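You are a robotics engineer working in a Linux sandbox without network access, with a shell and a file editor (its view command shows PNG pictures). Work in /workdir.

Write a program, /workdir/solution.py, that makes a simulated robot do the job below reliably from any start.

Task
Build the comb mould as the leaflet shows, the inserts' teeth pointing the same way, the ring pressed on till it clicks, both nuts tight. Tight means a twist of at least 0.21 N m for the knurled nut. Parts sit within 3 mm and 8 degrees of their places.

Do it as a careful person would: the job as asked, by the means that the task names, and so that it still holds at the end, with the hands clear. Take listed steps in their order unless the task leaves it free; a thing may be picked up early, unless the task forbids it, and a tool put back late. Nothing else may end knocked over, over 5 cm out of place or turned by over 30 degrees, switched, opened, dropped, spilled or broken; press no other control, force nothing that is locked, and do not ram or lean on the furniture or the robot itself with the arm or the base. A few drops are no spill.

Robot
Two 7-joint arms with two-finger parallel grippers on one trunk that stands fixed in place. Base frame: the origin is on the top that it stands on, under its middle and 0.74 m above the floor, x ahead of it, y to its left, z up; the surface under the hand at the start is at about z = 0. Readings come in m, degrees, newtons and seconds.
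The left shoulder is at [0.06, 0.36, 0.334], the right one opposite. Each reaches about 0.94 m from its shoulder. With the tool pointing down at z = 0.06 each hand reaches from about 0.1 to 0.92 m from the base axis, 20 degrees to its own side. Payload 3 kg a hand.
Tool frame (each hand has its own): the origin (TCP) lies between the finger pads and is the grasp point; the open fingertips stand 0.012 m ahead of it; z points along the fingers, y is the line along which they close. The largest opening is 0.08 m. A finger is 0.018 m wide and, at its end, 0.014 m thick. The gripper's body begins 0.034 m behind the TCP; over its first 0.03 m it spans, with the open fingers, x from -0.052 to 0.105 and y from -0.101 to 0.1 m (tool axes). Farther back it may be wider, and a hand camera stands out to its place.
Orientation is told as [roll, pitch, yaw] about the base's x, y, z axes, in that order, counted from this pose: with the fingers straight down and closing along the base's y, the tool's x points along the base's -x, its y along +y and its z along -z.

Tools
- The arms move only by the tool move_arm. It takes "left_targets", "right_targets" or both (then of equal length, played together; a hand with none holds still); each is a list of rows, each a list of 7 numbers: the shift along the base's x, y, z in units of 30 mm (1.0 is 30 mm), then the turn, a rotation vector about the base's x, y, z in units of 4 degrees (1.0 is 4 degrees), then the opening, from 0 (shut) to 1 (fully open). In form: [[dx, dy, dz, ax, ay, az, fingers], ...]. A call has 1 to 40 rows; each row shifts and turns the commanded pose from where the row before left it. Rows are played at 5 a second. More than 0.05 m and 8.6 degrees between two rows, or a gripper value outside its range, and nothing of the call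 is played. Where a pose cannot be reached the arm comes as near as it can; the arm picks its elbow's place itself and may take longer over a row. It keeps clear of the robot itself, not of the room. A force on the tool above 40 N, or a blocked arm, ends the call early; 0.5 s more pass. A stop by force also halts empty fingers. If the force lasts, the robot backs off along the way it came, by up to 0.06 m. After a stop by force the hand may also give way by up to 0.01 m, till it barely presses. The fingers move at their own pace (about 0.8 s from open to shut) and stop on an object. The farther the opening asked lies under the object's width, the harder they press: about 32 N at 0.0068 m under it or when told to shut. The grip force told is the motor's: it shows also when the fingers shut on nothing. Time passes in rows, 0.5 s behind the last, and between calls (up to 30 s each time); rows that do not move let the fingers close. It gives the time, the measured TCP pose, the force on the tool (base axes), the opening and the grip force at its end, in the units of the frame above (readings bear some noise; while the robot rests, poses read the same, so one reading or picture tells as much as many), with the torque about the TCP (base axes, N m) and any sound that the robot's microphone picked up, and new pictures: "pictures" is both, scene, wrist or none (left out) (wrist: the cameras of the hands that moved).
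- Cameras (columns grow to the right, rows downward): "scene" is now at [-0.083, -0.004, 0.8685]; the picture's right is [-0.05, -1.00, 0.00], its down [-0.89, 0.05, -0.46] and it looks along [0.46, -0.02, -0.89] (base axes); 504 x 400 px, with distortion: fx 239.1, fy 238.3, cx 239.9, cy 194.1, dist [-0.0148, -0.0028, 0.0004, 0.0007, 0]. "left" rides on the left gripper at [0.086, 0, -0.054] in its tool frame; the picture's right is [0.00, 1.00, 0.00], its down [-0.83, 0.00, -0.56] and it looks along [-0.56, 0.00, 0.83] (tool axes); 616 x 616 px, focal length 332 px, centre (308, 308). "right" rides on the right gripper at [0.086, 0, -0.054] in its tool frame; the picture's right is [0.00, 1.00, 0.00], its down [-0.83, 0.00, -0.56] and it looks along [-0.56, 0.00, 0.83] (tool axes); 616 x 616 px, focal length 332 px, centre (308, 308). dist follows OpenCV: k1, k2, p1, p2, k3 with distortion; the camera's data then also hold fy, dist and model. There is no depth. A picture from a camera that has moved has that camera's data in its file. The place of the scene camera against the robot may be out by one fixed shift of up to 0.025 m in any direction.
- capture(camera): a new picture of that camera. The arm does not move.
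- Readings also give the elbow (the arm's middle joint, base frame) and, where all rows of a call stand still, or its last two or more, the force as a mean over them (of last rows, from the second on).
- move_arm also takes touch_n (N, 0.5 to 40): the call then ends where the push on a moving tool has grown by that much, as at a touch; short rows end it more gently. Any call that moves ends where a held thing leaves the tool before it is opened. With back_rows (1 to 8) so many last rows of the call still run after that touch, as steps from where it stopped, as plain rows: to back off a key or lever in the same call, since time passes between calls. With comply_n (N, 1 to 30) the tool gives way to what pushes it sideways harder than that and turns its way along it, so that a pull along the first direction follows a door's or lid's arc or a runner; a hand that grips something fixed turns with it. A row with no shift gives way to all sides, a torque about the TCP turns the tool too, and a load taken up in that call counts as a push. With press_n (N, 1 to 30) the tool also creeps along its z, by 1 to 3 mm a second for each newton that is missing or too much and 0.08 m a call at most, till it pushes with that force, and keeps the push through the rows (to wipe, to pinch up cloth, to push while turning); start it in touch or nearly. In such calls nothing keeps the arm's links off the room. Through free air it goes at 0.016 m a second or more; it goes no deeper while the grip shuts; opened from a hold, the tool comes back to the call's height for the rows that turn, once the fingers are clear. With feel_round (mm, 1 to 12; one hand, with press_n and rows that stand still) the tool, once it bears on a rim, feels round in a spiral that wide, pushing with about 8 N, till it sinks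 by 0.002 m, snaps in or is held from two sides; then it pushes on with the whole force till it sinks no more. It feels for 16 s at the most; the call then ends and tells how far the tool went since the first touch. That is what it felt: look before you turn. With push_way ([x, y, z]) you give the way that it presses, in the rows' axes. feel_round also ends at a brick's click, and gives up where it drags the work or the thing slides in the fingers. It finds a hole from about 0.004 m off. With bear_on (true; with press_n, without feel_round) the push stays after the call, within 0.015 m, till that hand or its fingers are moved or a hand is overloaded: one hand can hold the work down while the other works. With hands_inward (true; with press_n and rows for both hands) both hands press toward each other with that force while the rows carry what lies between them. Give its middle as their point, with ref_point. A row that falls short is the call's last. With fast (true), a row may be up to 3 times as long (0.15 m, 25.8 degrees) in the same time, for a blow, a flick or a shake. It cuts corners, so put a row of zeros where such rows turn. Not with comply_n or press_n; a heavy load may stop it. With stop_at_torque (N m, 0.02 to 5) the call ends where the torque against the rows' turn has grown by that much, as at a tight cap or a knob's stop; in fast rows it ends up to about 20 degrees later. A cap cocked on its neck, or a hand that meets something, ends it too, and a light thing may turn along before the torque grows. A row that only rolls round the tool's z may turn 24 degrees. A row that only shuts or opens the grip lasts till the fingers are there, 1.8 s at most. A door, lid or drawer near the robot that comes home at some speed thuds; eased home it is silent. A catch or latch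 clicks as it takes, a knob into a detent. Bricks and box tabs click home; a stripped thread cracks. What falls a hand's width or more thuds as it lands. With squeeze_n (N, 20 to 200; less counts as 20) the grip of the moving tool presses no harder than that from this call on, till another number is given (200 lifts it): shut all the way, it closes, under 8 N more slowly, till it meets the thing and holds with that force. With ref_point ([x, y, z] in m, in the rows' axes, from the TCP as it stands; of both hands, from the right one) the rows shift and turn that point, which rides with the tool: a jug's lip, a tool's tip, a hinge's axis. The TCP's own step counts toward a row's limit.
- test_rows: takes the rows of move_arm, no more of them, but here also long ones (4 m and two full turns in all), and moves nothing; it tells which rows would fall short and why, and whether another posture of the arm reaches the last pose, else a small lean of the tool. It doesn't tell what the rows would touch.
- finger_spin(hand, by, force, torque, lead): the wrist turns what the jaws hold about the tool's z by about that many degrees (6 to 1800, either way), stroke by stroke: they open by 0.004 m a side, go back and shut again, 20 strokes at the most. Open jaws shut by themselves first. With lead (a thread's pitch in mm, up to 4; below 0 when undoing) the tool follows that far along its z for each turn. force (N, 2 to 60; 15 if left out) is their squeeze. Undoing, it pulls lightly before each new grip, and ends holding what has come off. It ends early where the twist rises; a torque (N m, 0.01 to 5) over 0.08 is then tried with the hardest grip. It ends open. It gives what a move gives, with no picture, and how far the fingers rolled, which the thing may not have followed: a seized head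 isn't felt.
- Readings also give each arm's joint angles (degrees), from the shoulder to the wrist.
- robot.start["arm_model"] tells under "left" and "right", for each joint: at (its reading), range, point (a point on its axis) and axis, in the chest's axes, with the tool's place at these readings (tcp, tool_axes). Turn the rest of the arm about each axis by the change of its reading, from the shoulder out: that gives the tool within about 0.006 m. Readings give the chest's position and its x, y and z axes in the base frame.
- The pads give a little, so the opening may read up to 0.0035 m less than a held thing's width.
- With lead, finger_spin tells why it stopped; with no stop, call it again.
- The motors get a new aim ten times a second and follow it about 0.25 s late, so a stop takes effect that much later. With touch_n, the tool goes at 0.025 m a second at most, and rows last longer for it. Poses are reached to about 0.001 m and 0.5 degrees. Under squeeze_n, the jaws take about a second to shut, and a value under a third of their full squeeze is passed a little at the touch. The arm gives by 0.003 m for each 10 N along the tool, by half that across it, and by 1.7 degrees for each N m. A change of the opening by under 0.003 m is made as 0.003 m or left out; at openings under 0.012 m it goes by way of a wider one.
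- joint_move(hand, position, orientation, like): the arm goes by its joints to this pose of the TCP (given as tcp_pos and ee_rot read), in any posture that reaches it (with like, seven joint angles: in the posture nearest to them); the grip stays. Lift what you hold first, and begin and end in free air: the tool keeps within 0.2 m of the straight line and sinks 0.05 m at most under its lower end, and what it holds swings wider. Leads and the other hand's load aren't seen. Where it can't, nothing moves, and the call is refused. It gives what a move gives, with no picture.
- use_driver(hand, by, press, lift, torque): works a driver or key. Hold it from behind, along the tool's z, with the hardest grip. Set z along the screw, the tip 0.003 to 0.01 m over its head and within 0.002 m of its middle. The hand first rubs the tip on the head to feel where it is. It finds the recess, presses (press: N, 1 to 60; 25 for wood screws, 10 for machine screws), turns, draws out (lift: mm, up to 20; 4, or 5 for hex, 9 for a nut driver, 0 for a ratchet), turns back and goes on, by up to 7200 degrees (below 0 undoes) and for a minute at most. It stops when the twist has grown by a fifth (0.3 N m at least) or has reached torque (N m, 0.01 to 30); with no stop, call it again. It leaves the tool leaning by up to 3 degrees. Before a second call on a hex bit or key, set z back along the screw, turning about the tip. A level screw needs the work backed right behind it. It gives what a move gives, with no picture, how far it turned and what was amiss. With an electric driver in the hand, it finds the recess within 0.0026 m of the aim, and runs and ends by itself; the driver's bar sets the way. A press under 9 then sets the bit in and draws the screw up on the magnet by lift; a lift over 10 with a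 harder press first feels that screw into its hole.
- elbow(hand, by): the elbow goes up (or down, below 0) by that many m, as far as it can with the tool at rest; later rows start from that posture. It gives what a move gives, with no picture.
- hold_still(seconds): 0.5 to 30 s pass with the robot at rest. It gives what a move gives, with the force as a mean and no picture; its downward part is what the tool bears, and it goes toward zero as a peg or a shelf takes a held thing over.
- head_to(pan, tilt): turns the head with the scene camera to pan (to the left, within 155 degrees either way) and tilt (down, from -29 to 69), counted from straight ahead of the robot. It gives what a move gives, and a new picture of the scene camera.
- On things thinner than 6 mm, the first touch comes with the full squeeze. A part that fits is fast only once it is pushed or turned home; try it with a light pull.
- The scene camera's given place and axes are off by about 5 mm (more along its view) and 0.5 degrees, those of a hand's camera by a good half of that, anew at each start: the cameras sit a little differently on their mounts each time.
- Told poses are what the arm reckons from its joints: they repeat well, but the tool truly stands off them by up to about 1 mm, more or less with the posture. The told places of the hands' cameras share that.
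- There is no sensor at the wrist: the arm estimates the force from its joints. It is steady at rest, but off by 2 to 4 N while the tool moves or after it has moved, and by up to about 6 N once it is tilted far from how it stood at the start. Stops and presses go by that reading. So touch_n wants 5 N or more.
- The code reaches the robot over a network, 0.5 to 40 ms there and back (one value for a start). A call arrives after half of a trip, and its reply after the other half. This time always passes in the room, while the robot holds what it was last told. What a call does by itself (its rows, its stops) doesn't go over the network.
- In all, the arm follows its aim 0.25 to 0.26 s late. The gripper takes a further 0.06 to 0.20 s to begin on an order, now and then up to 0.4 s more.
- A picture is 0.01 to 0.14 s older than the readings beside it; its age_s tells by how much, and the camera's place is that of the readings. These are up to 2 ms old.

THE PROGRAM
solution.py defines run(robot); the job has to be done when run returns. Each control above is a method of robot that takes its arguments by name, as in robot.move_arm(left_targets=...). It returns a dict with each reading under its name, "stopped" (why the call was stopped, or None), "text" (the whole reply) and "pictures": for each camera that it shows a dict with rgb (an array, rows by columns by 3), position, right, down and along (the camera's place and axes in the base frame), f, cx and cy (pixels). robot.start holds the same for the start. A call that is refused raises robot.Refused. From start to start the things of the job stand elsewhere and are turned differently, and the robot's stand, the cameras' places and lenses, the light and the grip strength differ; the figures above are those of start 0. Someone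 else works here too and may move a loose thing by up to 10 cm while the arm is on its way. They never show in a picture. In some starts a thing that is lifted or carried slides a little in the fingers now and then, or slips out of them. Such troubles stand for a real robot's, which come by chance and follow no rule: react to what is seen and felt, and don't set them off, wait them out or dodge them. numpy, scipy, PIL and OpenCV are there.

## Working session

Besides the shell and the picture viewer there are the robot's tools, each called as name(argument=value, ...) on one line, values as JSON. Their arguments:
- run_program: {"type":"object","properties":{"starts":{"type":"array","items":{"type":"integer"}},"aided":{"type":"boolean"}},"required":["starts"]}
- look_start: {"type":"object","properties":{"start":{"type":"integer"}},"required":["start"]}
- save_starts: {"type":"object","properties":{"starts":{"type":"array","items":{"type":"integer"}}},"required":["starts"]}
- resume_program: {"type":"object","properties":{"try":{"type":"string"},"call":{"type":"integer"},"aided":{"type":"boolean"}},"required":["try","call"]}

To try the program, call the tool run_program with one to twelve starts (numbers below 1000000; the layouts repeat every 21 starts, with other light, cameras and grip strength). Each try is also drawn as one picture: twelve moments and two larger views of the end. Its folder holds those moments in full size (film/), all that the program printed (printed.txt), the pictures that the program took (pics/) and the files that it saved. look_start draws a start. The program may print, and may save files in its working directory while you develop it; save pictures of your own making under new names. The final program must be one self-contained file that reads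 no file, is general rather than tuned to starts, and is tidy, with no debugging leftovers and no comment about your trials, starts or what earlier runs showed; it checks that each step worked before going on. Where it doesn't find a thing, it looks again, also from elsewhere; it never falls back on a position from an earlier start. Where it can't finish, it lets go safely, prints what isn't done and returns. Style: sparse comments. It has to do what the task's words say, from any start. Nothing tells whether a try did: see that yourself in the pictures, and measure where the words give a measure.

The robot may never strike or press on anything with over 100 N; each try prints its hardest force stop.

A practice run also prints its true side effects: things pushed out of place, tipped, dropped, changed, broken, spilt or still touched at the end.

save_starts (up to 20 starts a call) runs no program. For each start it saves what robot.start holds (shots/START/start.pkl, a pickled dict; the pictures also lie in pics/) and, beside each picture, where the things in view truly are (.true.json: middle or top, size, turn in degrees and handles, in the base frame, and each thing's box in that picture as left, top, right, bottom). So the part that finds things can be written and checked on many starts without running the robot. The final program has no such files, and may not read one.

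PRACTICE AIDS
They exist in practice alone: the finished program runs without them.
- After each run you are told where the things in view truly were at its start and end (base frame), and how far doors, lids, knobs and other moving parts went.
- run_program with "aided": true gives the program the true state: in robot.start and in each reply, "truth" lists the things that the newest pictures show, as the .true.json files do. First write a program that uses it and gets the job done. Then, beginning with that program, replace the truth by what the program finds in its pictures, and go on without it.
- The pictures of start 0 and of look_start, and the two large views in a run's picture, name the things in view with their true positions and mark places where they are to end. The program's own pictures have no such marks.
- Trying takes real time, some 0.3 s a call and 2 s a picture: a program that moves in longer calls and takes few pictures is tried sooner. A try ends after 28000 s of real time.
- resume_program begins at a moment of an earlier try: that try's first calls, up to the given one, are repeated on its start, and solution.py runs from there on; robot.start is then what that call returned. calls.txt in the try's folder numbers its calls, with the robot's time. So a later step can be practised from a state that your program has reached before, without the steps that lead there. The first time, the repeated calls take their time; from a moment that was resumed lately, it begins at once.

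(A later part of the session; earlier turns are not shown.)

```bash
cd /workdir; cat src/c_vision.py src/d_find.py
```

```text
# ---------------------------------------------------------------- pictures

class Thing:
    """A part or a fixture. Its stance tells how it lies on its footing, the frame under its middle."""

    def __init__(self, kind, pose, shape=None, stance=UPRIGHT):
        self.kind, self.pose, self.shape, self.stance = kind, pose, shape or SHAPES[kind], stance
        self.seated = self.lost = self.staged = False

    @property
    def footing(self):
        return self.pose @ inv(self.stance)

    @property
    def extent(self):
        return np.abs(self.stance[:3, :3]) @ self.shape.size

    @property
    def middle(self):
        return apply(self.pose, self.shape.boxes[:1, :3])[0]

    @property
    def upright(self):
        return self.stance[2, 2] > 0.99

    @property
    def spins(self):
        return self.shape.round and abs(self.stance[2, 2]) > 0.99

    @property
    def leans(self):
        return tilt_of(self.footing) > 4

    @property
    def on_bench(self):
        return self.footing[2, 3] < 0.004 and not self.leans

    def bottom(self, pose=None):
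        return apply(self.pose if pose is None else pose, self.shape.hull())[:, 2].min()

    def level(self):
        if not self.leans:
            self.pose = flat(self.footing, self.footing[2, 3]) @ self.stance

    def take_stance(self):
        """Takes the stance that is nearest to how it lies."""
        poses = [self.pose] + [self.pose @ shift(z=self.shape.size[2]) @ turn(x=180)] * (180 not in self.shape.tilts)
        options = itertools.product(spun(poses, self.shape.period, 3), self.shape.stances())
        self.pose, self.stance = max(options, key=lambda option: option[0][2, :3] @ option[1][2, :3])

    def blocks(self):
        return [(self.pose @ shift(*b[:3]), b[3:]) for b in self.shape.boxes]


def behind(points, camera, half):
    """Which points a box around the origin hides from the camera."""
    with np.errstate(all="ignore"):
        t0, t1 = (-half - points) / (camera - points), (half - points) / (camera - points)
    enter, leave = np.minimum(t0, t1).max(1), np.maximum(t0, t1).min(1)
    return (enter < leave) & (leave > 0.01) & (enter < 1)


class Eye:
    """How a camera truly sits against its told place."""

    def __init__(self):
        self.error, self.sighted = np.zeros(6), np.zeros(6)

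    def sight(self, views):
        self.error[:3] -= finger_offset(views) @ views[0].mount[:3, :3]
        self.sighted = self.error.copy()


class View:
    def __init__(self, picture, eye, mount=None, opening=0.08):
        self.eye, self.mount = eye, mount
        self.told = np.eye(4)
        axes = np.array([picture[k] for k in ("right", "down", "along")]).T
        self.told[:3, :3] = Rotation.from_matrix(axes).as_matrix()
        self.told[:3, 3] = picture["position"]
        self.focal = np.array([picture["f"], picture.get("fy", picture["f"])])
        self.middle = np.array([picture["cx"], picture["cy"]]) - 0.5
        self.radial = picture.get("dist", [0, 0])[:2]
        self.rgb = np.ascontiguousarray(picture["rgb"], np.uint8)
        self.tool = None if mount is None else self.told @ inv(mount)
        self.blind = [] if mount is None else [(self.tool @ T, half) for T, half in hand_boxes(opening)[:5]]
        self.cached_field = None

    @property
    def pose(self):
        return self.told @ nudge(self.eye.error)

    def project(self, points):
        pose = self.pose
        c = (points - pose[:3, 3]) @ pose[:3, :3]
        uv = c[..., :2] / np.maximum(c[..., 2:], 1e-3)
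        r2 = np.minimum((uv ** 2).sum(-1, keepdims=True), 3.0)
        return uv * (1 + self.radial[0] * r2 + self.radial[1] * r2 ** 2) * self.focal + self.middle

    def inside(self, uv, border=5):
        return ((uv > border) & (uv < np.array(self.rgb.shape[1::-1]) - 1 - border)).all(-1)

    def sample(self, uv, image=None):
        image = self.rgb.astype(np.float32) if image is None else image
        flat_uv = np.clip(uv.reshape(-1, 2), -9, 9999).astype(np.float32)
        count = len(flat_uv)
        padded = np.resize(flat_uv, (count // 1024 + 1, 1024, 2))
        out = cv2.remap(image, padded, None, cv2.INTER_LINEAR)
        return out.reshape(padded.size // 2, -1)[:count].reshape(*uv.shape[:-1], -1)

    def sees(self, points, blocks=()):
        """Which points lie in the picture with neither the hand nor a block before them."""
        seen = self.inside(self.project(points))
        camera = self.pose[:3, 3]
        for T, half in [*self.blind, *blocks]:
            seen[seen] = ~behind((points[seen] - T[:3, 3]) @ T[:3, :3], (camera - T[:3, 3]) @ T[:3, :3], half)
        return seen

    def shrunk(self, factor):
        small = copy.copy(self)
        small.rgb = cv2.resize(self.rgb, None, fx=1 / factor, fy=1 / factor, interpolation=cv2.INTER_AREA)
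        small.focal, small.middle, small.cached_field = self.focal / factor, (self.middle + 0.5) / factor - 0.5, None
        return small

    def keep_yellow(self):
        """Turns the picture into one of how yellow things are, which leaves only a spring's outline."""
        level = np.clip(yellowness(cv2.GaussianBlur(self.rgb.astype(np.float32), (0, 0), 1)) / 0.35, 0, 1)
        self.rgb, self.cached_field = np.dstack([30 + 200 * level] * 3).astype(np.uint8), None

    @property
    def field(self):
        if self.cached_field is None:
            self.cached_field = direction_field(self.rgb, 1.0)
        return self.cached_field


def yellowness(rgb):
    return (rgb[..., :2].min(2) - rgb[..., 2]) / (rgb.mean(2) + 20)


def direction_field(image, blur):
    """Edge direction as a doubled-angle vector that is about 1 long on any clear edge."""
    level = cv2.GaussianBlur(np.log(image.astype(np.float32) + 20), (0, 0), 0.7)
    gu, gv = (cv2.Sobel(level, cv2.CV_32F, *d, scale=1 / 8) for d in ((1, 0), (0, 1)))
    tensor = np.dstack([(gu * gu - gv * gv).sum(2), 2 * (gu * gv).sum(2), (gu * gu + gv * gv).sum(2)])
    tensor = cv2.GaussianBlur(tensor, (0, 0), blur)
    around = cv2.GaussianBlur(tensor[..., 2], (0, 0), 3 * blur)
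    return tensor[..., :2] / (0.75 * tensor[..., 2] + 0.5 * around + 0.035 ** 2)[..., None]


def outline(view, thing, others=()):
    """The thing's edge points that the view can show: places and tangents in its own frame, weights."""
    rows, camera = thing.shape.rows, (inv(thing.pose) @ view.pose)[:3, 3]
    to_camera, tangents, normals = unit(camera - rows[:, :3]), rows[:, 3:6], rows[:, 6:12].reshape(-1, 2, 3)
    points = rows[:, :3] + rows[:, 12:13] * unit(np.cross(tangents, to_camera))
    rod = ~normals.any((1, 2))
    seen = np.where(rod, np.abs(to_camera[:, 2]) < 0.97, (normals @ to_camera[..., None]).max((1, 2)) > 0.12)
    for box in thing.shape.boxes:
        apart = seen & (np.abs(rows[:, :3] - box[:3]) > box[3:] + 0.6 * MM).any(1)
        half = box[3:] * ((0.87, 0.87, 1) if thing.shape.round else 1)
        seen[apart] = ~behind(points[apart] - box[:3], camera - box[:3], half)
    blocks = [b for o in others if o is not thing and gap(o.pose, thing.pose) < 0.4 for b in o.blocks()]
    seen[seen] = view.sees(apply(thing.pose, points[seen]), blocks)
    clear = rod | ((normals @ thing.pose[2, :3]).max(1) > 0.4)
    return points[seen], tangents[seen], (rows[:, 13] * np.where(clear, 1.0, 0.3))[seen]


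def image_edges(view, pose, points, tangents):
    uv = view.project(apply(pose, points))
    along = unit(view.project(apply(pose, points + tangents * 1e-4)) - uv)
    return uv, np.stack([-along[..., 1], along[..., 0]], -1)


def edge_scores(views, thing, poses, others=(), most=120):
    """How well the pictures' edge directions agree with the thing at each of the poses."""
    total, weights = np.zeros(len(poses)), 1e-9
    for view in views:
        points, tangents, weight = outline(view, thing, others)
        if len(points) < 8:
            continue
        pick = np.linspace(0, len(points) - 1, min(most, len(points))).astype(int)
        for start in range(0, len(poses), 2000):
            uv, n = image_edges(view, poses[start:start + 2000], points[pick], tangents[pick])
            f = view.sample(uv, view.field)
            match = f[..., 0] * (n[..., 0] ** 2 - n[..., 1] ** 2) + f[..., 1] * 2 * n[..., 0] * n[..., 1]
            total[start:start + 2000] += match @ weight[pick] * len(points) / len(pick)
        weights += weight.sum()
    return total / weights


def pose_grid(pose, reach, step, swing=0.0, turn_step=1.0):
    offsets = np.arange(-round(reach / step), round(reach / step) + 1) * step
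    turns = np.arange(-round(swing / turn_step), round(swing / turn_step) + 1) * turn_step
    return placed(pose, grid(offsets, offsets, turns))


def placed(frame, xy_yaw):
    T = np.tile(np.eye(4), (len(xy_yaw), 1, 1))
    T[:, :2, 3] = xy_yaw[:, :2]
    T[:, :3, :3] = Rotation.from_euler("z", xy_yaw[:, 2:], degrees=True).as_matrix()
    return frame @ T


def search(views, thing, reach, swing=0.0, others=()):
    """Moves the thing on its footing's plane to where it matches best."""
    distance = min(np.linalg.norm(v.pose[:3, 3] - thing.pose[:3, 3]) / v.focal[0] for v in views)
    step = max(2 * distance, reach / 15)
    turn_step = np.degrees(2 * step / np.hypot(*thing.extent[:2]))
    poses = pose_grid(thing.footing, reach, step, 0 if thing.spins else swing, turn_step) @ thing.stance
    scores = edge_scores(views, thing, poses, others)
    thing.pose = poses[scores.argmax()]
    return scores.max()


def free_search(views, thing, others):
    """Moves the thing to the best match nearby, however it may lean: random tries, ever closer around the best."""
    rng, middle, size = np.random.default_rng(0), shift(*thing.shape.boxes[0, :3]), np.linalg.norm(thing.shape.size)
    best = (thing.pose @ middle)[None]
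    for scale in (1, 0.6, 0.35, 0.2, 0.12, 0.07):
        noise = rng.normal(size=(4000, 6)) * scale
        tries = best[rng.integers(len(best), size=len(noise))]
        tries[:, :3, 3] += noise[:, :3] * (0.004 + 0.08 * size)
        tries[:, :3, :3] = Rotation.from_rotvec(noise[:, 3:] * 0.3).as_matrix() @ tries[:, :3, :3]
        coarse = [view.shrunk(max(1, round(scale * (1 + 30 * size)))) for view in views]
        best = tries[np.argsort(-edge_scores(coarse, thing, tries @ inv(middle), others, most=50))[:30]]
        thing.pose = best[0] @ inv(middle)


def find_edges(view, uv, normal, reach):
    """Offset along each normal to the nearest strong edge, its strength and which side is brighter."""
    s = np.arange(-reach - 2, reach + 2.1, 0.5)
    across = np.array([-1.2, 0, 1.2])[:, None, None, None] * (normal[:, ::-1] * (1, -1))[:, None]
    profile = view.sample(uv[:, None] + s[:, None] * normal[:, None] + across).mean(0)
    slope = 2 * ndimage.gaussian_filter1d(profile, 1.2, axis=1, order=1)
    strength = np.linalg.norm(slope, axis=2)
    peak = (strength[:, 1:-1] > strength[:, :-2]) & (strength[:, 1:-1] >= strength[:, 2:]) & (abs(s[1:-1]) <= reach)
    k = (peak * np.sqrt(strength[:, 1:-1]) * np.exp(-(s[1:-1] / reach) ** 2)).argmax(1) + 1
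    i = np.arange(len(uv))
    a, b, c = strength[i, k - 1], strength[i, k], strength[i, k + 1]
    offset = s[k] + 0.25 * (a - c) / np.minimum(a - 2 * b + c, -1e-6) * peak[i, k - 1]
    clear = peak[i, k - 1] * b / np.sqrt(profile[i, k].mean(1) + 20)
    return offset, clear, np.sign(slope[i, k].sum(1))


def sigma(xy, z, tilt, yaw):
    return np.array([xy * MM, xy * MM, z * MM, *np.radians([tilt, tilt, yaw])])


ON_BENCH, ON_MOULD = sigma(20, 0.4, 0.1, 10), sigma(20, 2, 3, 10)
EYE_SIGMA = sigma(0.3, 0.3, 0.3, 0.3)


def fit(views, things, others=(), spread=ON_BENCH, axes=UPRIGHT, eyes=(), reaches=(4, 3, 2, 2, 1.5, 1.5)):
    """Fits the poses, and the given eyes, to the pictures' edges; gives each thing's share of matched edge.

    The spread is how far a pose may be off at the outset, along and about the given axes.
    """
    anchors = [t.pose for t in things]
    count = 6 * (len(things) + len(eyes))
    scales = [np.kron(np.eye(2), axes[:3, :3].T @ a[:3, :3]) / spread[:, None] for a in anchors]
    stiff = block_diag(*[s.T @ s for s in scales], *[np.diag(EYE_SIGMA ** -2)] * len(eyes))
    for reach in reaches:
        H, g, tally = np.zeros((count, count)), np.zeros(count), np.zeros((len(things), 2))
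        for (k, thing), view in itertools.product(enumerate(things), views):
            points, tangents, weight = outline(view, thing, others)
            if len(points) < 8:
                continue
            uv, normal = image_edges(view, thing.pose, points, tangents)
            offset, clear, bright = find_edges(view, uv, normal, reach)
            good = clear ** 2 / (clear ** 2 + 0.4 ** 2)
            tally[k] += (weight * good) @ np.exp(-offset ** 2 / 2), weight.sum()
            to_camera = inv(view.pose) @ thing.pose
            c = apply(to_camera, points)
            pull = np.column_stack([normal, -(normal * c[:, :2]).sum(1) / c[:, 2]]) * view.focal[0] / c[:, 2:]
            own = pull @ to_camera[:3, :3]
            J, columns = [own, np.cross(points, own)], list(range(6 * k, 6 * k + 6))
            if view.eye in eyes:
                J += [-pull, -np.cross(c, pull)]
                columns += list(6 * (len(things) + eyes.index(view.eye)) + np.arange(6))
            J = np.hstack(J)
            w = weight * good / (1 + (offset / (0.4 * reach)) ** 2) ** 2
            # Glare shifts all edges of a thing towards their dark side; that shift is solved for and dropped.
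            glare = np.column_stack([J, offset]).T @ (w * bright)
            norm = w.sum() + 4
            H[np.ix_(columns, columns)] += J.T @ (J * w[:, None]) - np.outer(glare[:-1], glare[:-1]) / norm
            g[columns] += J.T @ (w * offset) - glare[:-1] * glare[-1] / norm
        off = [inv(a) @ t.pose for a, t in zip(anchors, things)]
        off = np.concatenate([np.r_[D[:3, 3], rotvec_of(D)] for D in off] + [e.error - e.sighted for e in eyes])
        steps = np.linalg.solve(H + stiff, g - stiff @ off).reshape(-1, 6)
        for thing, step in zip(things, steps):
            thing.pose = thing.pose @ nudge(step)
        for eye, step in zip(eyes, steps[len(things):]):
            eye.error = eye.error + step
    return tally[:, 0] / (tally[:, 1] + 5)


# ---------------------------------------------------------------- finding things

FOUND, SURE, GROOVED = 0.5, 0.75, 0.4
INSERTS = ("brass", "copper")


def plane(xs, ys, z):
    return np.dstack([*np.meshgrid(xs, ys, indexing="ij"), np.full((len(xs), len(ys)), z)])


def find_bench(view):
    """The frame between the two taped squares; its y runs towards the wall or away from it."""
    step = 4 * MM
    xs, ys = np.arange(-0.3, 1.3, step), np.arange(-0.8, 0.9, step)
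    yellow = yellowness(view.sample(view.project(plane(xs, ys, 0.0))))
    tape = np.clip(yellow - cv2.medianBlur(yellow, 5), -0.1, 0.25)
    tape = cv2.GaussianBlur(tape, (0, 0), 0.8)
    side = Shape(0, 0, 0, step=8).frame(280, 280, 0).rows[:, :3]
    lines = np.vstack([side + (x, 0, 0) for x in (-0.252, 0.252)])
    best = (-1, None)
    for yaw in np.arange(0, 180, 0.75):
        kernel = np.zeros((221, 221), np.float32)
        kernel[tuple((apply(turn(z=yaw), lines)[:, :2] / step + 110.5).astype(int).T)] = 1 / len(lines)
        scores = cv2.filter2D(tape, -1, kernel, borderType=cv2.BORDER_CONSTANT)
        i, j = np.unravel_index(scores.argmax(), scores.shape)
        best = max(best, (scores[i, j], planar(xs[i], ys[j], yaw)), key=lambda b: b[0])
    return best[1]


def find_leaflet(view, bench):
    """Match, the leaflet, and the bench frame turned so that its y runs towards the wall."""
    found = []
    for frame in (bench, bench @ turn(z=180)):
        leaflet = Thing("leaflet", frame @ shift(0, 0.27), leaflet_shape())
        places = grid(np.arange(-0.4, 0.4, 0.006), np.arange(0.15, 0.36, 0.006), np.arange(-15, 16, 1.5))
        poses = placed(frame, places)
        in_sight = view.inside(view.project(apply(poses, leaflet.shape.rows[::8, :3]))).mean(1)
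        share = len(outline(view, leaflet)[0]) / len(leaflet.shape.rows)
        scores = edge_scores([view], leaflet, poses, most=90) * np.minimum(in_sight, share)
        leaflet.pose = poses[scores.argmax()]
        found.append((scores.max(), leaflet, frame))
    return max(found, key=lambda f: f[0])


def finger_offset(views):
    """Where a hand's open fingers show, against where they should, in the tool frame."""
    mean = copy.copy(views[0])
    mean.rgb = np.mean([v.rgb for v in views], 0).astype(np.uint8)
    mean.told, mean.blind, mean.cached_field = mean.mount, [], None
    fingers = Thing("fingers", np.eye(4), fingers_shape())
    for reach, step in ((12, 1.0), (1.2, 0.15)):
        offsets = grid(*[span(-reach, reach, step) * MM] * 3)
        poses = np.tile(fingers.pose, (len(offsets), 1, 1))
        poses[:, :3, 3] += offsets
        fingers.pose = poses[edge_scores([mean], fingers, poses, most=70).argmax()]
    return fingers.pose[:3, 3]


def level_field(views, xs, ys, z, blocks):
    """The views' mean edge direction on a level plane, as complex numbers."""
    points, total, count = plane(xs, ys, z), 0, 0.7
    for view in views:
        coarse = points[::8, ::8].reshape(-1, 3)
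        seen = view.sees(coarse, blocks) & (unit(view.pose[:3, 3] - coarse)[:, 2] > 0.5)
        seen = ndimage.binary_erosion(seen.reshape(points[::8, ::8].shape[:2]), border_value=1)
        weight = np.kron(seen, np.ones((8, 8), np.float32))[:len(xs), :len(ys)]
        field = np.zeros(weight.shape, np.complex64)
        for part in ndimage.find_objects(weight.astype(int)):
            f = direction_field(view.sample(view.project(points[part])), 1.0)
            field[part] = -f[..., 0] + 1j * f[..., 1]
        total, count = total + field * weight, count + weight
    return total / count


def upper_face(thing):
    """The edges of the thing's widest upper face on its footing: places, tangents and weights."""
    rows, stance = thing.shape.rows, thing.stance
    rows = rows[(rows[:, 6:12].reshape(-1, 2, 3) @ stance[2, :3]).max(1) > 0.99]
    tangents = rows[:, 3:6] @ stance[:3, :3].T
    places = apply(stance, rows[:, :3]) + rows[:, 12:13] * np.cross(tangents, Z)
    widest = np.abs(places[:, 2] - places[np.hypot(*places.T[:2]).argmax(), 2]) < 1.2 * MM
    return places[widest], tangents[widest], rows[widest, 13] / rows[widest, 13].sum()


def face_poses(views, thing, spots, others, most):
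    """Where, in the region of these spots on one level, the thing's upper face shows best."""
    places, tangents, weights = upper_face(thing)
    step, level = (1 if thing.shape.round else 2) * MM, spots[0, 2]
    half = int(np.hypot(*thing.extent[:2]) / 2 / step) + 2
    xs, ys = (np.arange(a.min() - 0.005 - half * step, a.max() + 0.005 + half * step, step) for a in spots.T[:2])
    size = [fft.next_fast_len(len(a)) for a in (xs, ys)]
    screens = [b for o in others if o.kind == "leaflet" for b in o.blocks()]
    spectrum = fft.fft2(level_field(views, xs, ys, level + places[0, 2], screens).astype(np.complex64), size)
    best, best_yaw = np.full(size, -1.0), np.zeros(size)
    for yaw in np.arange(0, 1 if thing.spins else thing.shape.period if thing.upright else 360, 80 / half):
        kernel = np.zeros(size, np.complex64)
        np.add.at(kernel, tuple(np.round(apply(turn(z=yaw), places)[:, :2] / step).astype(int).T),
                  -(apply(turn(z=yaw), tangents) @ (1, 1j, 0)) ** 2 * weights)
        scores = fft.ifft2(spectrum * fft.fft2(kernel).conj()).real
        best_yaw[scores > best], best = yaw, np.maximum(best, scores)
    best = best[half:len(xs) - half, half:len(ys) - half]
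    i, j = np.nonzero((best == ndimage.maximum_filter(best, half)) & (best > 0.1))
    order = np.argsort(-best[i, j])[:most]
    i, j = i[order] + half, j[order] + half
    return placed(shift(z=level), np.column_stack([xs[i], ys[j], best_yaw[i, j]])) @ thing.stance


def busy_spots(views, spots, others, most):
    """Those places near the spots, on their level and clear of the others, around which most edges run all ways."""
    low, high = spots.min(0), spots.max(0)
    spots = grid(span(low[0], high[0], 0.005), span(low[1], high[1], 0.005), [low[2]])
    blocks = [(T, half + (0.005, 0.005, 0)) for o in others for T, half in o.blocks()]
    points, total, count = spots + 0.008 * Z, 0, 0.7
    for view in views:
        mixed = cv2.GaussianBlur(np.linalg.norm(view.field, axis=2), (0, 0), 7) \
            - np.linalg.norm(cv2.GaussianBlur(view.field, (0, 0), 7), axis=2)
        seen = view.sees(points, blocks) & (unit(view.pose[:3, 3] - points)[:, 2] > 0.5)
        total, count = total + view.sample(view.project(points), mixed)[:, 0] * seen, count + seen
    worth, chosen = total / count, []
    while len(chosen) < most and worth.max() > 0.02:
        chosen.append(spots[worth.argmax()])
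        worth[np.linalg.norm(spots - chosen[-1], axis=1) < 0.018] = 0
    return chosen


def lying_pose(views, thing, spot, others):
    """Where near the spot a round thing on its side matches best."""
    thing.pose, tries = shift(*spot) @ thing.stance, []
    views = best_views(views, thing, others, 3)
    for yaw in range(0, 360 if 180 in thing.shape.tilts else 180, 15):
        footing = planar(*spot[:2], yaw, spot[2])
        thing.pose, poses = footing @ thing.stance, pose_grid(footing, 0.012, 0.0012) @ thing.stance
        scores = edge_scores(views, thing, poses, others, most=50)
        tries.append((scores.max(), poses[scores.argmax()]))
    return max(tries, key=lambda t: t[0])[1]


def best_views(views, thing, others, most=5):
    worth = [len(outline(v, thing, others)[0]) * (v.pose[2, 3] - thing.pose[2, 3])
             / np.linalg.norm(v.pose[:3, 3] - thing.pose[:3, 3]) ** 2 for v in views]
    return [views[k] for k in np.argsort(worth)[::-1][:most] if worth[k] > 0.3 * max(worth)]


def groove_match(views, kind, pose):
    """How well the dark marks on an insert's face agree with this kind's grooves."""
    points, scores = apply(pose, INSERT_FACE + span(-1.5, 1.5, 0.5)[:, None, None] * X * MM), []
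    for view in views:
        seen = view.sees(points[3])
        if seen.mean() > 0.6:
            light = np.log(view.sample(view.project(points[:, seen])).sum(2) + 30 + 1e-3 * points[:, seen, 0])
            scores.append(-np.corrcoef(light, SHAPES[kind].grooves[seen])[-1, :-1].min())
    return np.mean(scores or [0.0])


def overlap(a, b):
    """Do the two claim one place: on one level, with the middle of one lying on the other?"""
    if a.leans or b.leans:
        return np.linalg.norm(a.middle - b.middle) < 0.012
    return abs(a.footing[2, 3] - b.footing[2, 3]) < 0.008 and any(
        (np.abs((inv(s.footing) @ t.footing)[:2, 3]) < s.extent[:2] / 2 + 0.3 * t.extent[:2].min()).all()
        for s, t in ((a, b), (b, a)))


def buried(thing, others):
    """Would the thing reach into the bench, or its middle lie inside or under one of the other blocks?"""
    bodies = [o.blocks()[0] for o in others if not o.shape.round]
    places = [(apply(inv(T), thing.middle[None])[0], half) for T, half in bodies]
    covered = any((np.abs(p[:2]) < half[:2]).all() and p[2] < half[2] - 3 * MM for p, half in places)
    return covered or thing.bottom() < -5 * MM


def confirm(views, thing, others, **how):
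    """Fits the thing and rates the result; what is truly there gets more than FOUND."""
    match = fit(views, [thing], others, **how)[0]
    return (match + edge_scores(views, thing, thing.pose[None], others)[0]) / 2


def rate(views, thing, others):
    """Fits and rates a guess at a thing; standing upright speaks for it."""
    views = [] if buried(thing, others) else best_views(views, thing, others)
    if not views:
        return 0.0
    search(views, thing, 0.005, 0, others)
    rating = confirm(views, thing, others, spread=ON_BENCH if thing.on_bench else ON_MOULD)
    if rating <= FOUND:
        return rating
    if any(overlap(thing, o) for o in others):
        return 0.0
    if thing.upright and thing.kind in INSERTS:
        match = {kind: groove_match(views, kind, thing.pose) for kind in INSERTS}
        return rating + 0.2 if match[thing.kind] == max(match.values()) > GROOVED else 0.0
    # Upside down, the top plate shows all the edges that it shows upright, and its pocket too.
    return rating + 0.05 * thing.upright + 0.15 * (thing.kind == "top" and tilt_of(thing.pose) > 100)


def guesses(views, kind, spots, others, fallen):
    """Rated guesses at a thing of this kind among the spots; standing upright unless it may have fallen."""
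    things, levels, stances = [], spots[:, 2].round(3), SHAPES[kind].stances() if fallen else [UPRIGHT]
    for level in np.unique(levels):
        here = spots[levels == level]
        most = min(len(here), 12)
        for stance in stances:
            guess = Thing(kind, stance, stance=stance)
            if guess.shape.round and not guess.spins:
                poses = [lying_pose(views, guess, spot, others) for spot in busy_spots(views, here, others, most)]
            else:
                poses = face_poses(views, guess, here, others, most)
            if guess.upright and kind in INSERTS:
                poses = spun(poses, 180)
            things += [Thing(kind, pose, stance=stance) for pose in poses]
    rated = sorted(((rate(views, thing, others), thing) for thing in things), key=lambda guess: -guess[0])
    if fallen and kind != "base" and rated and rated[0][0] < SURE:
        seeds = [[copy.copy(thing) for _, thing in rated if thing.stance is stance][:3] for stance in stances]
        for leaning in itertools.chain(*seeds):
            free_search(best_views(views, leaning, others, 4), leaning, others)
            body = shift(*leaning.shape.boxes[0, :3])
            for guess in leaning, Thing(kind, leaning.pose @ body @ turn(x=180) @ inv(body)):
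                guess.take_stance()
                rated.append((rate(views, guess, others) - 0.1, guess))
    return rated


def recognise(views, kinds, spots, others, fallen=False, least=FOUND):
    """Those of the wanted kinds that rest among the spots: first the blocks, then the small round parts."""
    found = []
    for small in (False, True):
        group = [kind for kind in dict.fromkeys(kinds) if SHAPES[kind].round == small]
        rated = sorted((g for kind in group for g in guesses(views, kind, spots, others + found, fallen)), key=lambda g: -g[0])
        for rating, thing in rated:
            wanted = kinds.count(thing.kind) > sum(t.kind == thing.kind for t in found)
            if rating > least and wanted and not any(overlap(thing, t) for t in found):
                found.append(thing)
        for kind in group: note("recognise", kind, [("+" * (t in found), round(float(r), 2), int(tilt_of(t.stance)), (t.footing[:3, 3] * 1e3).astype(int).tolist()) for r, t in rated if t.kind == kind][:kinds.count(kind) + 2])
    return found
```

```bash
cd /workdir; cat src/e_arm.py
```

```text
# ---------------------------------------------------------------- the robot's own shape

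def hand_boxes(opening):
    """Pads, knuckles, palm, rear box, camera and its bracket, as (pose, half sizes) in the tool frame."""
    y = opening / 2 / MM
    boxes = [((0, s * (y + 7.2), 3), (9, 7.2, 9), 0) for s in (-1, 1)]
    boxes += [((0, s * (y + 15), -21), (11, 12, 15), 0) for s in (-1, 1)]
    boxes += [((0, 0, -74), (24, 102, 39), 0), ((-36, 0, -64), (16, 17, 18), 0),
              ((94, 0, -68), (14, 16, 14), -34), ((56, 0, -86), (30, 10, 6), -21)]
    return [(shift(*np.multiply(c, MM)) @ turn(y=pitch), np.multiply(half, MM)) for c, half, pitch in boxes]


def box_distance(T, half, points):
    """From boxes at the poses T (B, 4, 4) to the points (N, 3)."""
    d = np.abs((points - T[:, None, :3, 3]) @ T[:, :3, :3]) - half
    return np.linalg.norm(np.maximum(d, 0), axis=2) + np.minimum(d.max(2), 0)


def segment_distance(a, b, points):
    ab, ap = (b - a)[:, None], points - a[:, None]
    t = np.clip((ap * ab).sum(2) / ((ab * ab).sum(2) + 1e-12), 0, 1)
    return np.linalg.norm(ap - t[..., None] * ab, axis=2)


def beads(a, b, radius, step=None):
    points = span(a, b, step or 0.7 * radius)
    return np.column_stack([points, np.full(len(points), radius)])


def box_beads(T, half, step):
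    """Points on the top and the sides of a box, as spheres of no size."""
    points = grid(*(span(-h, h, step) for h in half))
    shell = ((np.abs(points) > half - 1e-6) & (np.sign(points) * T[2, :3] > -0.5)).any(1)
    return np.column_stack([apply(T, points[shell]), np.zeros(shell.sum())])


def thing_beads(thing):
    shape = thing.shape
    if thing.kind == "leaflet":
        points = shape.rows[:, :3]
    elif shape.round:
        rim = shape.hull()[::2]
        points = np.vstack([rim, rim[::2] * (0.4, 0.4, 1), (rim + np.roll(rim, 12, 0))[:12] / 2])
    else:
        return np.vstack([box_beads(T, half, 0.008) for T, half in thing.blocks()])
    return np.column_stack([apply(thing.pose, points), np.zeros(len(points))])


POST = np.vstack([beads((0, 0, 0), (0, 0, 0.035), 0.053, 0.012), beads((0, 0, 0.06), (0, 0, 0.08), 0.045),
                  beads((-0.07, 0, 0.105), (0.06, 0, 0.105), 0.026, 0.01),
                  beads((0.01, 0, 0.11), (-0.2, 0, 0.87), 0.033), [[-0.12, 0, 0.88, 0.1]]])
# Convex solids as rows (outward normal, offset): jamb, wall, sash and sill by the bench; the leaflet on its stand.
JAMB = [(0, -1, 0, 0.437), (-1, 0, 0, -0.31), (1, 0, 0, 0.25)]
WALLS = [JAMB, [(0, -1, 0, 0.48)], [(0, -1, 0, 0.468), (-1, 0, 0, -0.3)],
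         [(0, -1, 0, 0.395), (-1, 0, 0, -0.37), (0, 0, 1, -0.19)]]
EASEL = [(0, -0.882, 0.472, -0.0835), (1, 0, 0, -0.21), (-1, 0, 0, -0.21), (0, 1, 0, -0.097), (0, 0, 1, -0.266)]
PARKS = np.radians([(swing, -lean, 0, 75 + lean, 0, 105, swing)
                    for lean in (40, 25, 55) for swing in (0, 8, -8, 15, -15, 30, -30)])


class Chain:
    """One arm's kinematics, for many postures at once; angles in radians."""

    def __init__(self, model, chest):
        self.at = np.radians(model["at"])
        self.low, self.high = (np.radians(model["range"]) + np.radians([4, -4])).T
        self.low[3] = np.radians(33)
        frames = []
        for point, axis in zip(model["point"], unit(np.array(model["axis"]))):
            x = unit(np.cross(axis, np.eye(3)[np.abs(axis).argmin()]))
            frames.append(shift(*point))
            frames[-1][:3, :3] = np.column_stack([x, np.cross(axis, x), axis])
        frames.append(shift(*model["tcp"]))
        frames[-1][:3, :3] = Rotation.from_matrix(np.transpose(model["tool_axes"])).as_matrix()
        self.links = [chest @ frames[0]] + [inv(a) @ b for a, b in zip(frames, frames[1:])]
        self.shoulder, self.sense = self.links[0][:3, 3], np.sign(self.links[0][2, 2])
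        x, y, _ = self.shoulder
        self.pedestal = np.vstack([beads((x, y, 0), (x, y, 0.13), 0.099, 0.03), beads((x, y, 0.15), (x, y, 0.3), 0.087)]
                                  + [beads((x - 0.01, y + s, 0.01), (x - 0.12, y + s, 0.03), 0.07) for s in (-0.04, 0.04)])
        self.bad_postures = np.zeros((0, 7))

    def fence(self, planes):
        """Ends the first joint's range short of where the shoulder's cap would meet this solid."""
        q = np.outer(span(self.low[0], self.high[0], 0.01), np.eye(7)[0])
        caps = self.shoulder + 0.135 * np.sign(self.shoulder[1]) * self.frames(q)[:, 1, :3, 2]
        blocked = q[(caps @ planes[:, :3].T + planes[:, 3]).max(1) < 0.01, 0]
        self.low[0] = max([self.low[0], *blocked[blocked < 0] + 0.06])
        self.high[0] = min([self.high[0], *blocked[blocked > 0] - 0.06])

    def fenced(self, q):
        """The first joint's angles, kept the farther from its limits the more the robot's own choice of elbow strays."""
        stray = 0.2 * np.abs(q[:, 2]) + 0.25 * np.exp(-(q[:, 1] / 0.2) ** 2)
        return np.clip(q[:, 0], self.low[0] + stray, self.high[0] - stray)

    def shun(self, q):
        self.bad_postures = np.vstack([self.bad_postures, q])

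    def shunned(self, q):
        """Which postures are close to one that has led to trouble."""
        return (np.abs(np.atleast_2d(q)[:, None] - self.bad_postures).max(2) < 0.12).any(1)

    def frames(self, q):
        angle = np.atleast_2d(q) - self.at
        spin = np.tile(np.eye(4), (len(angle), 7, 1, 1))
        spin[..., 0, 0] = spin[..., 1, 1] = np.cos(angle)
        spin[..., 1, 0], spin[..., 0, 1] = np.sin(angle), -np.sin(angle)
        T, out = np.eye(4), []
        for j in range(7):
            T = T @ self.links[j] @ spin[:, j]
            out.append(T)
        return np.stack(out + [T @ self.links[7]], 1)

    def tool(self, q):
        return self.frames(q)[:, 7]

    def solve(self, goals, seed=None):
        """Postures for the tool poses, with the elbow upright or as in the seed, and which of them are valid."""
        if seed is None:
            away = goals[:, :2, 3] - self.shoulder[:2]
            heading = np.arctan2(away[:, 1], away[:, 0])
            yaw = np.arctan2(-goals[:, 0, 1], goals[:, 1, 1])
            q = np.tile(np.radians([0, 20, 0, 125, 0, 35, 0]), (len(goals), 1))
            q[:, 0] = np.clip(self.sense * heading, self.low[0], self.high[0])
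            q[:, 2], q[:, 6] = self.sense * heading - q[:, 0], self.sense * (heading - yaw)
        else:
            q = np.array(np.broadcast_to(seed, (len(goals), 7)))
        swivel, held_back = q[:, 2].copy(), np.zeros(len(q), bool)
        for i in range(26):
            F = self.frames(q)
            error = np.hstack([goals[:, :3, 3] - F[:, 7, :3, 3],
                               0.3 * rotvec_of(goals[:, :3, :3] @ F[:, 7, :3, :3].transpose(0, 2, 1))])
            axes = F[:, :7, :3, 2]
            J = np.concatenate([np.cross(axes, F[:, 7:, :3, 3] - F[:, :7, :3, 3]), 0.3 * axes], 2)
            J[held_back, 0] = 0
            hold = np.array([0, 0, 4e-3, 0, 3e-4, 0, 0]) * (i < 18)
            wish = np.zeros_like(q)
            wish[:, 2], wish[:, 4] = swivel - q[:, 2], -q[:, 4]
            step = np.linalg.solve(J @ J.transpose(0, 2, 1) + np.diag(hold + 2e-4),
                                   J @ error[..., None] + (hold * wish)[..., None])[..., 0]
            q += step / np.maximum(1, np.abs(step).max(1, keepdims=True) / 0.4)
            held_back |= self.fenced(q) != q[:, 0]
            q[:, :6] = np.clip(np.column_stack([self.fenced(q), q[:, 1:6]]), self.low[:6], self.high[:6])
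        if seed is None:
            middle = (self.low[6] + self.high[6]) / 2
            q[:, 6] = middle + wrap(q[:, 6] - middle, 2 * np.pi)
        return q, (np.linalg.norm(error, axis=1) < 1e-3) & (q[:, 6] > self.low[6]) & (q[:, 6] < self.high[6])

    @staticmethod
    def capsules(F):
        """Ends and radius of: shoulder, upper arm, elbow, forearm, wrist."""
        shoulder, upper, elbow, wrist, tool = (F[:, j, :3, 3] for j in (1, 2, 3, 5, 7))
        a2, a4, a5, a6, z = (F[:, j, :3, 2] for j in (1, 3, 4, 5, 7))
        back = a5 * np.sign(((elbow - wrist) * a5).sum(1, keepdims=True))
        return [(shoulder - 0.06 * a2, shoulder + 0.06 * a2, 0.068), (shoulder, upper, 0.06), (upper, elbow, 0.06),
                (elbow - 0.05 * a4, elbow + 0.05 * a4, 0.06), (wrist + 0.36 * back, wrist, 0.058),
                *[(wrist + 0.2 * back + s * 0.03 * a6, wrist + s * 0.07 * a6, 0.05) for s in (-1, 1)],
                (wrist, tool - 0.207 * z, 0.055), (tool - 0.155 * z, tool - 0.25 * z, 0.05),
                (tool - 0.14 * z, tool - 0.14 * z - 0.045 * (F[:, 7, :3, 0] + F[:, 7, :3, 1]), 0.028)]

    def beads(self, q):
        F = self.frames(q)
        parts = [beads(a[0], b[0], r + 0.012) for a, b, r in self.capsules(F)]
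        hand = [(-0.085, 0.085, 0, -0.07, 0.045), (-0.045, 0.045, 0, -0.01, 0.03), (0, 0, 0.09, -0.07, 0.03)]
        parts += [beads(*apply(F[0, 7], np.array([[x, y0, z], [x, y1, z]])), r) for y0, y1, x, z, r in hand]
        return np.vstack([self.pedestal, *parts])


class Space:
    """What one arm has to keep clear of."""

    def __init__(self, chain, solids, cloud, floor):
        self.chain, self.solids, self.cloud, self.floor = chain, solids, cloud, floor

    def near(self, places, radius, cloud):
        low, high = places.min(0) - radius - 0.06, places.max(0) + radius + 0.06
        return cloud[((cloud[:, :3] + cloud[:, 3:] > low) & (cloud[:, :3] - cloud[:, 3:] < high)).all(1)]

    def from_solids(self, points):
        return np.min([(points @ planes[:, :3].T + planes[:, 3]).max(-1) for planes in self.solids], (0, -1))

    def hand_room(self, tools, boxes, floor=True):
        """Least distance, up to 0.06 m, from the boxes that ride with the tool to anything."""
        room = np.full(len(tools), 0.06)
        everything = np.vstack([self.cloud, self.chain.pedestal])
        for local, half in boxes:
            T = tools @ local
            corners = apply(T, CORNERS * half)
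            room = np.minimum(room, self.from_solids(corners))
            if floor:
                room = np.minimum(room, corners[..., 2].min(1) - self.floor)
            cloud = self.near(corners.reshape(-1, 3), 0, everything)
            if len(cloud):
                room = np.minimum(room, (box_distance(T, half, cloud[:, :3]) - cloud[:, 3]).min(1))
        return room

    def link_room(self, F):
        room = np.full(len(F), 0.06)
        for k, (a, b, radius) in list(enumerate(self.chain.capsules(F)))[1:]:
            ends = np.stack([a, b], 1)
            room = np.minimum(room, self.from_solids(ends) - radius)
            cloud = np.vstack([self.cloud, self.chain.pedestal]) if k > 6 else self.cloud
            cloud = self.near(ends.reshape(-1, 3), radius, cloud)
            if len(cloud):
                room = np.minimum(room, (segment_distance(a, b, cloud[:, :3]) - cloud[:, 3]).min(1) - radius)
        return room

    def room(self, q, boxes):
        F = self.chain.frames(q)
        room = np.concatenate([np.minimum(self.hand_room(f[:, 7], boxes), self.link_room(f))
                               for f in np.split(F, range(24, len(F), 24))])
        return np.where(self.chain.shunned(q), np.minimum(room, 0.008), room)

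    def edge_free(self, a, b, boxes, margin, ends):
        """Is the straight way between two postures clear? Close to the route's ends it may be as tight as they are."""
        q = np.linspace(a, b, int(np.abs(b - a) @ (0.6, 0.6, 0.3, 0.4, 0.2, 0.2, 0.12) / 0.02) + 3)
        need = np.full(len(q), margin)
        for end, room in ends:
            need = np.minimum(need, room - 0.002 + 0.04 * np.maximum(np.abs(q - end).max(1) - 0.05, 0))
        return bool((self.room(q, boxes) >= need).all())

    def route(self, start, goal, boxes, margin, low=False):
        """Postures that lead from start to goal, found in a lazily checked road map."""
        chain = self.chain
        ends = list(zip((start, goal), self.room(np.array([start, goal]), boxes)))
        if ends[1][1] < -0.002:
            return None
        if self.edge_free(start, goal, boxes, margin, ends):
            return [goal]
        rng = np.random.default_rng(0)
        for scatter in (0.0, 0.1, 0.25):
            t, rise, sideways = grid(np.linspace(0, 1, 5), (0.03, 0.06, 0.1, 0.16, 0.24, 0.34), (0, 1)).T
            seeds = start + t[:, None] * (goal - start)
            poses = chain.tool(seeds)
            inward = unit(np.array([0.45, 0.0]) - poses[:, :2, 3])
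            poses[:, :2, 3] += sideways[:, None] * (0.08 * inward + scatter * rng.normal(size=inward.shape))
            poses[:, 2, 3] += rise
            nodes, valid = chain.solve(poses, seeds)
            nodes = nodes[valid]
            nodes = np.vstack([start, goal, nodes[self.room(nodes, boxes) > margin]]) if len(nodes) else [start, goal]
            way = self.cheapest(np.array(nodes), lambda a, b: self.edge_free(a, b, boxes, margin, ends), low)
            if way:
                return way
        return None

    def cheapest(self, nodes, free, low):
        height = self.chain.tool(nodes)[:, 2, 3]
        cost = np.linalg.norm((nodes[:, None] - nodes) * (1, 1, 1, 1, 0.5, 0.5, 0.3), axis=2) + 0.15
        cost *= 1 + 6 * low * (height[:, None] + height)
        reached, queue = {}, [(0.0, 0.0, 0, 0)]
        for _ in range(400):
            while queue and queue[0][2] in reached:
                heapq.heappop(queue)
            if not queue:
                return None
            _, so_far, node, before = heapq.heappop(queue)
            if node and not free(nodes[before], nodes[node]):
                continue
            reached[node] = reached[before] + [nodes[node]] if node else []
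            if node == 1:
                return reached[1]
            for k in set(range(len(nodes))) - set(reached):
                total = so_far + cost[node, k]
                heapq.heappush(queue, (total + 1.5 * cost[k, 1] * (k != 1), total, k, node))
        return None
```

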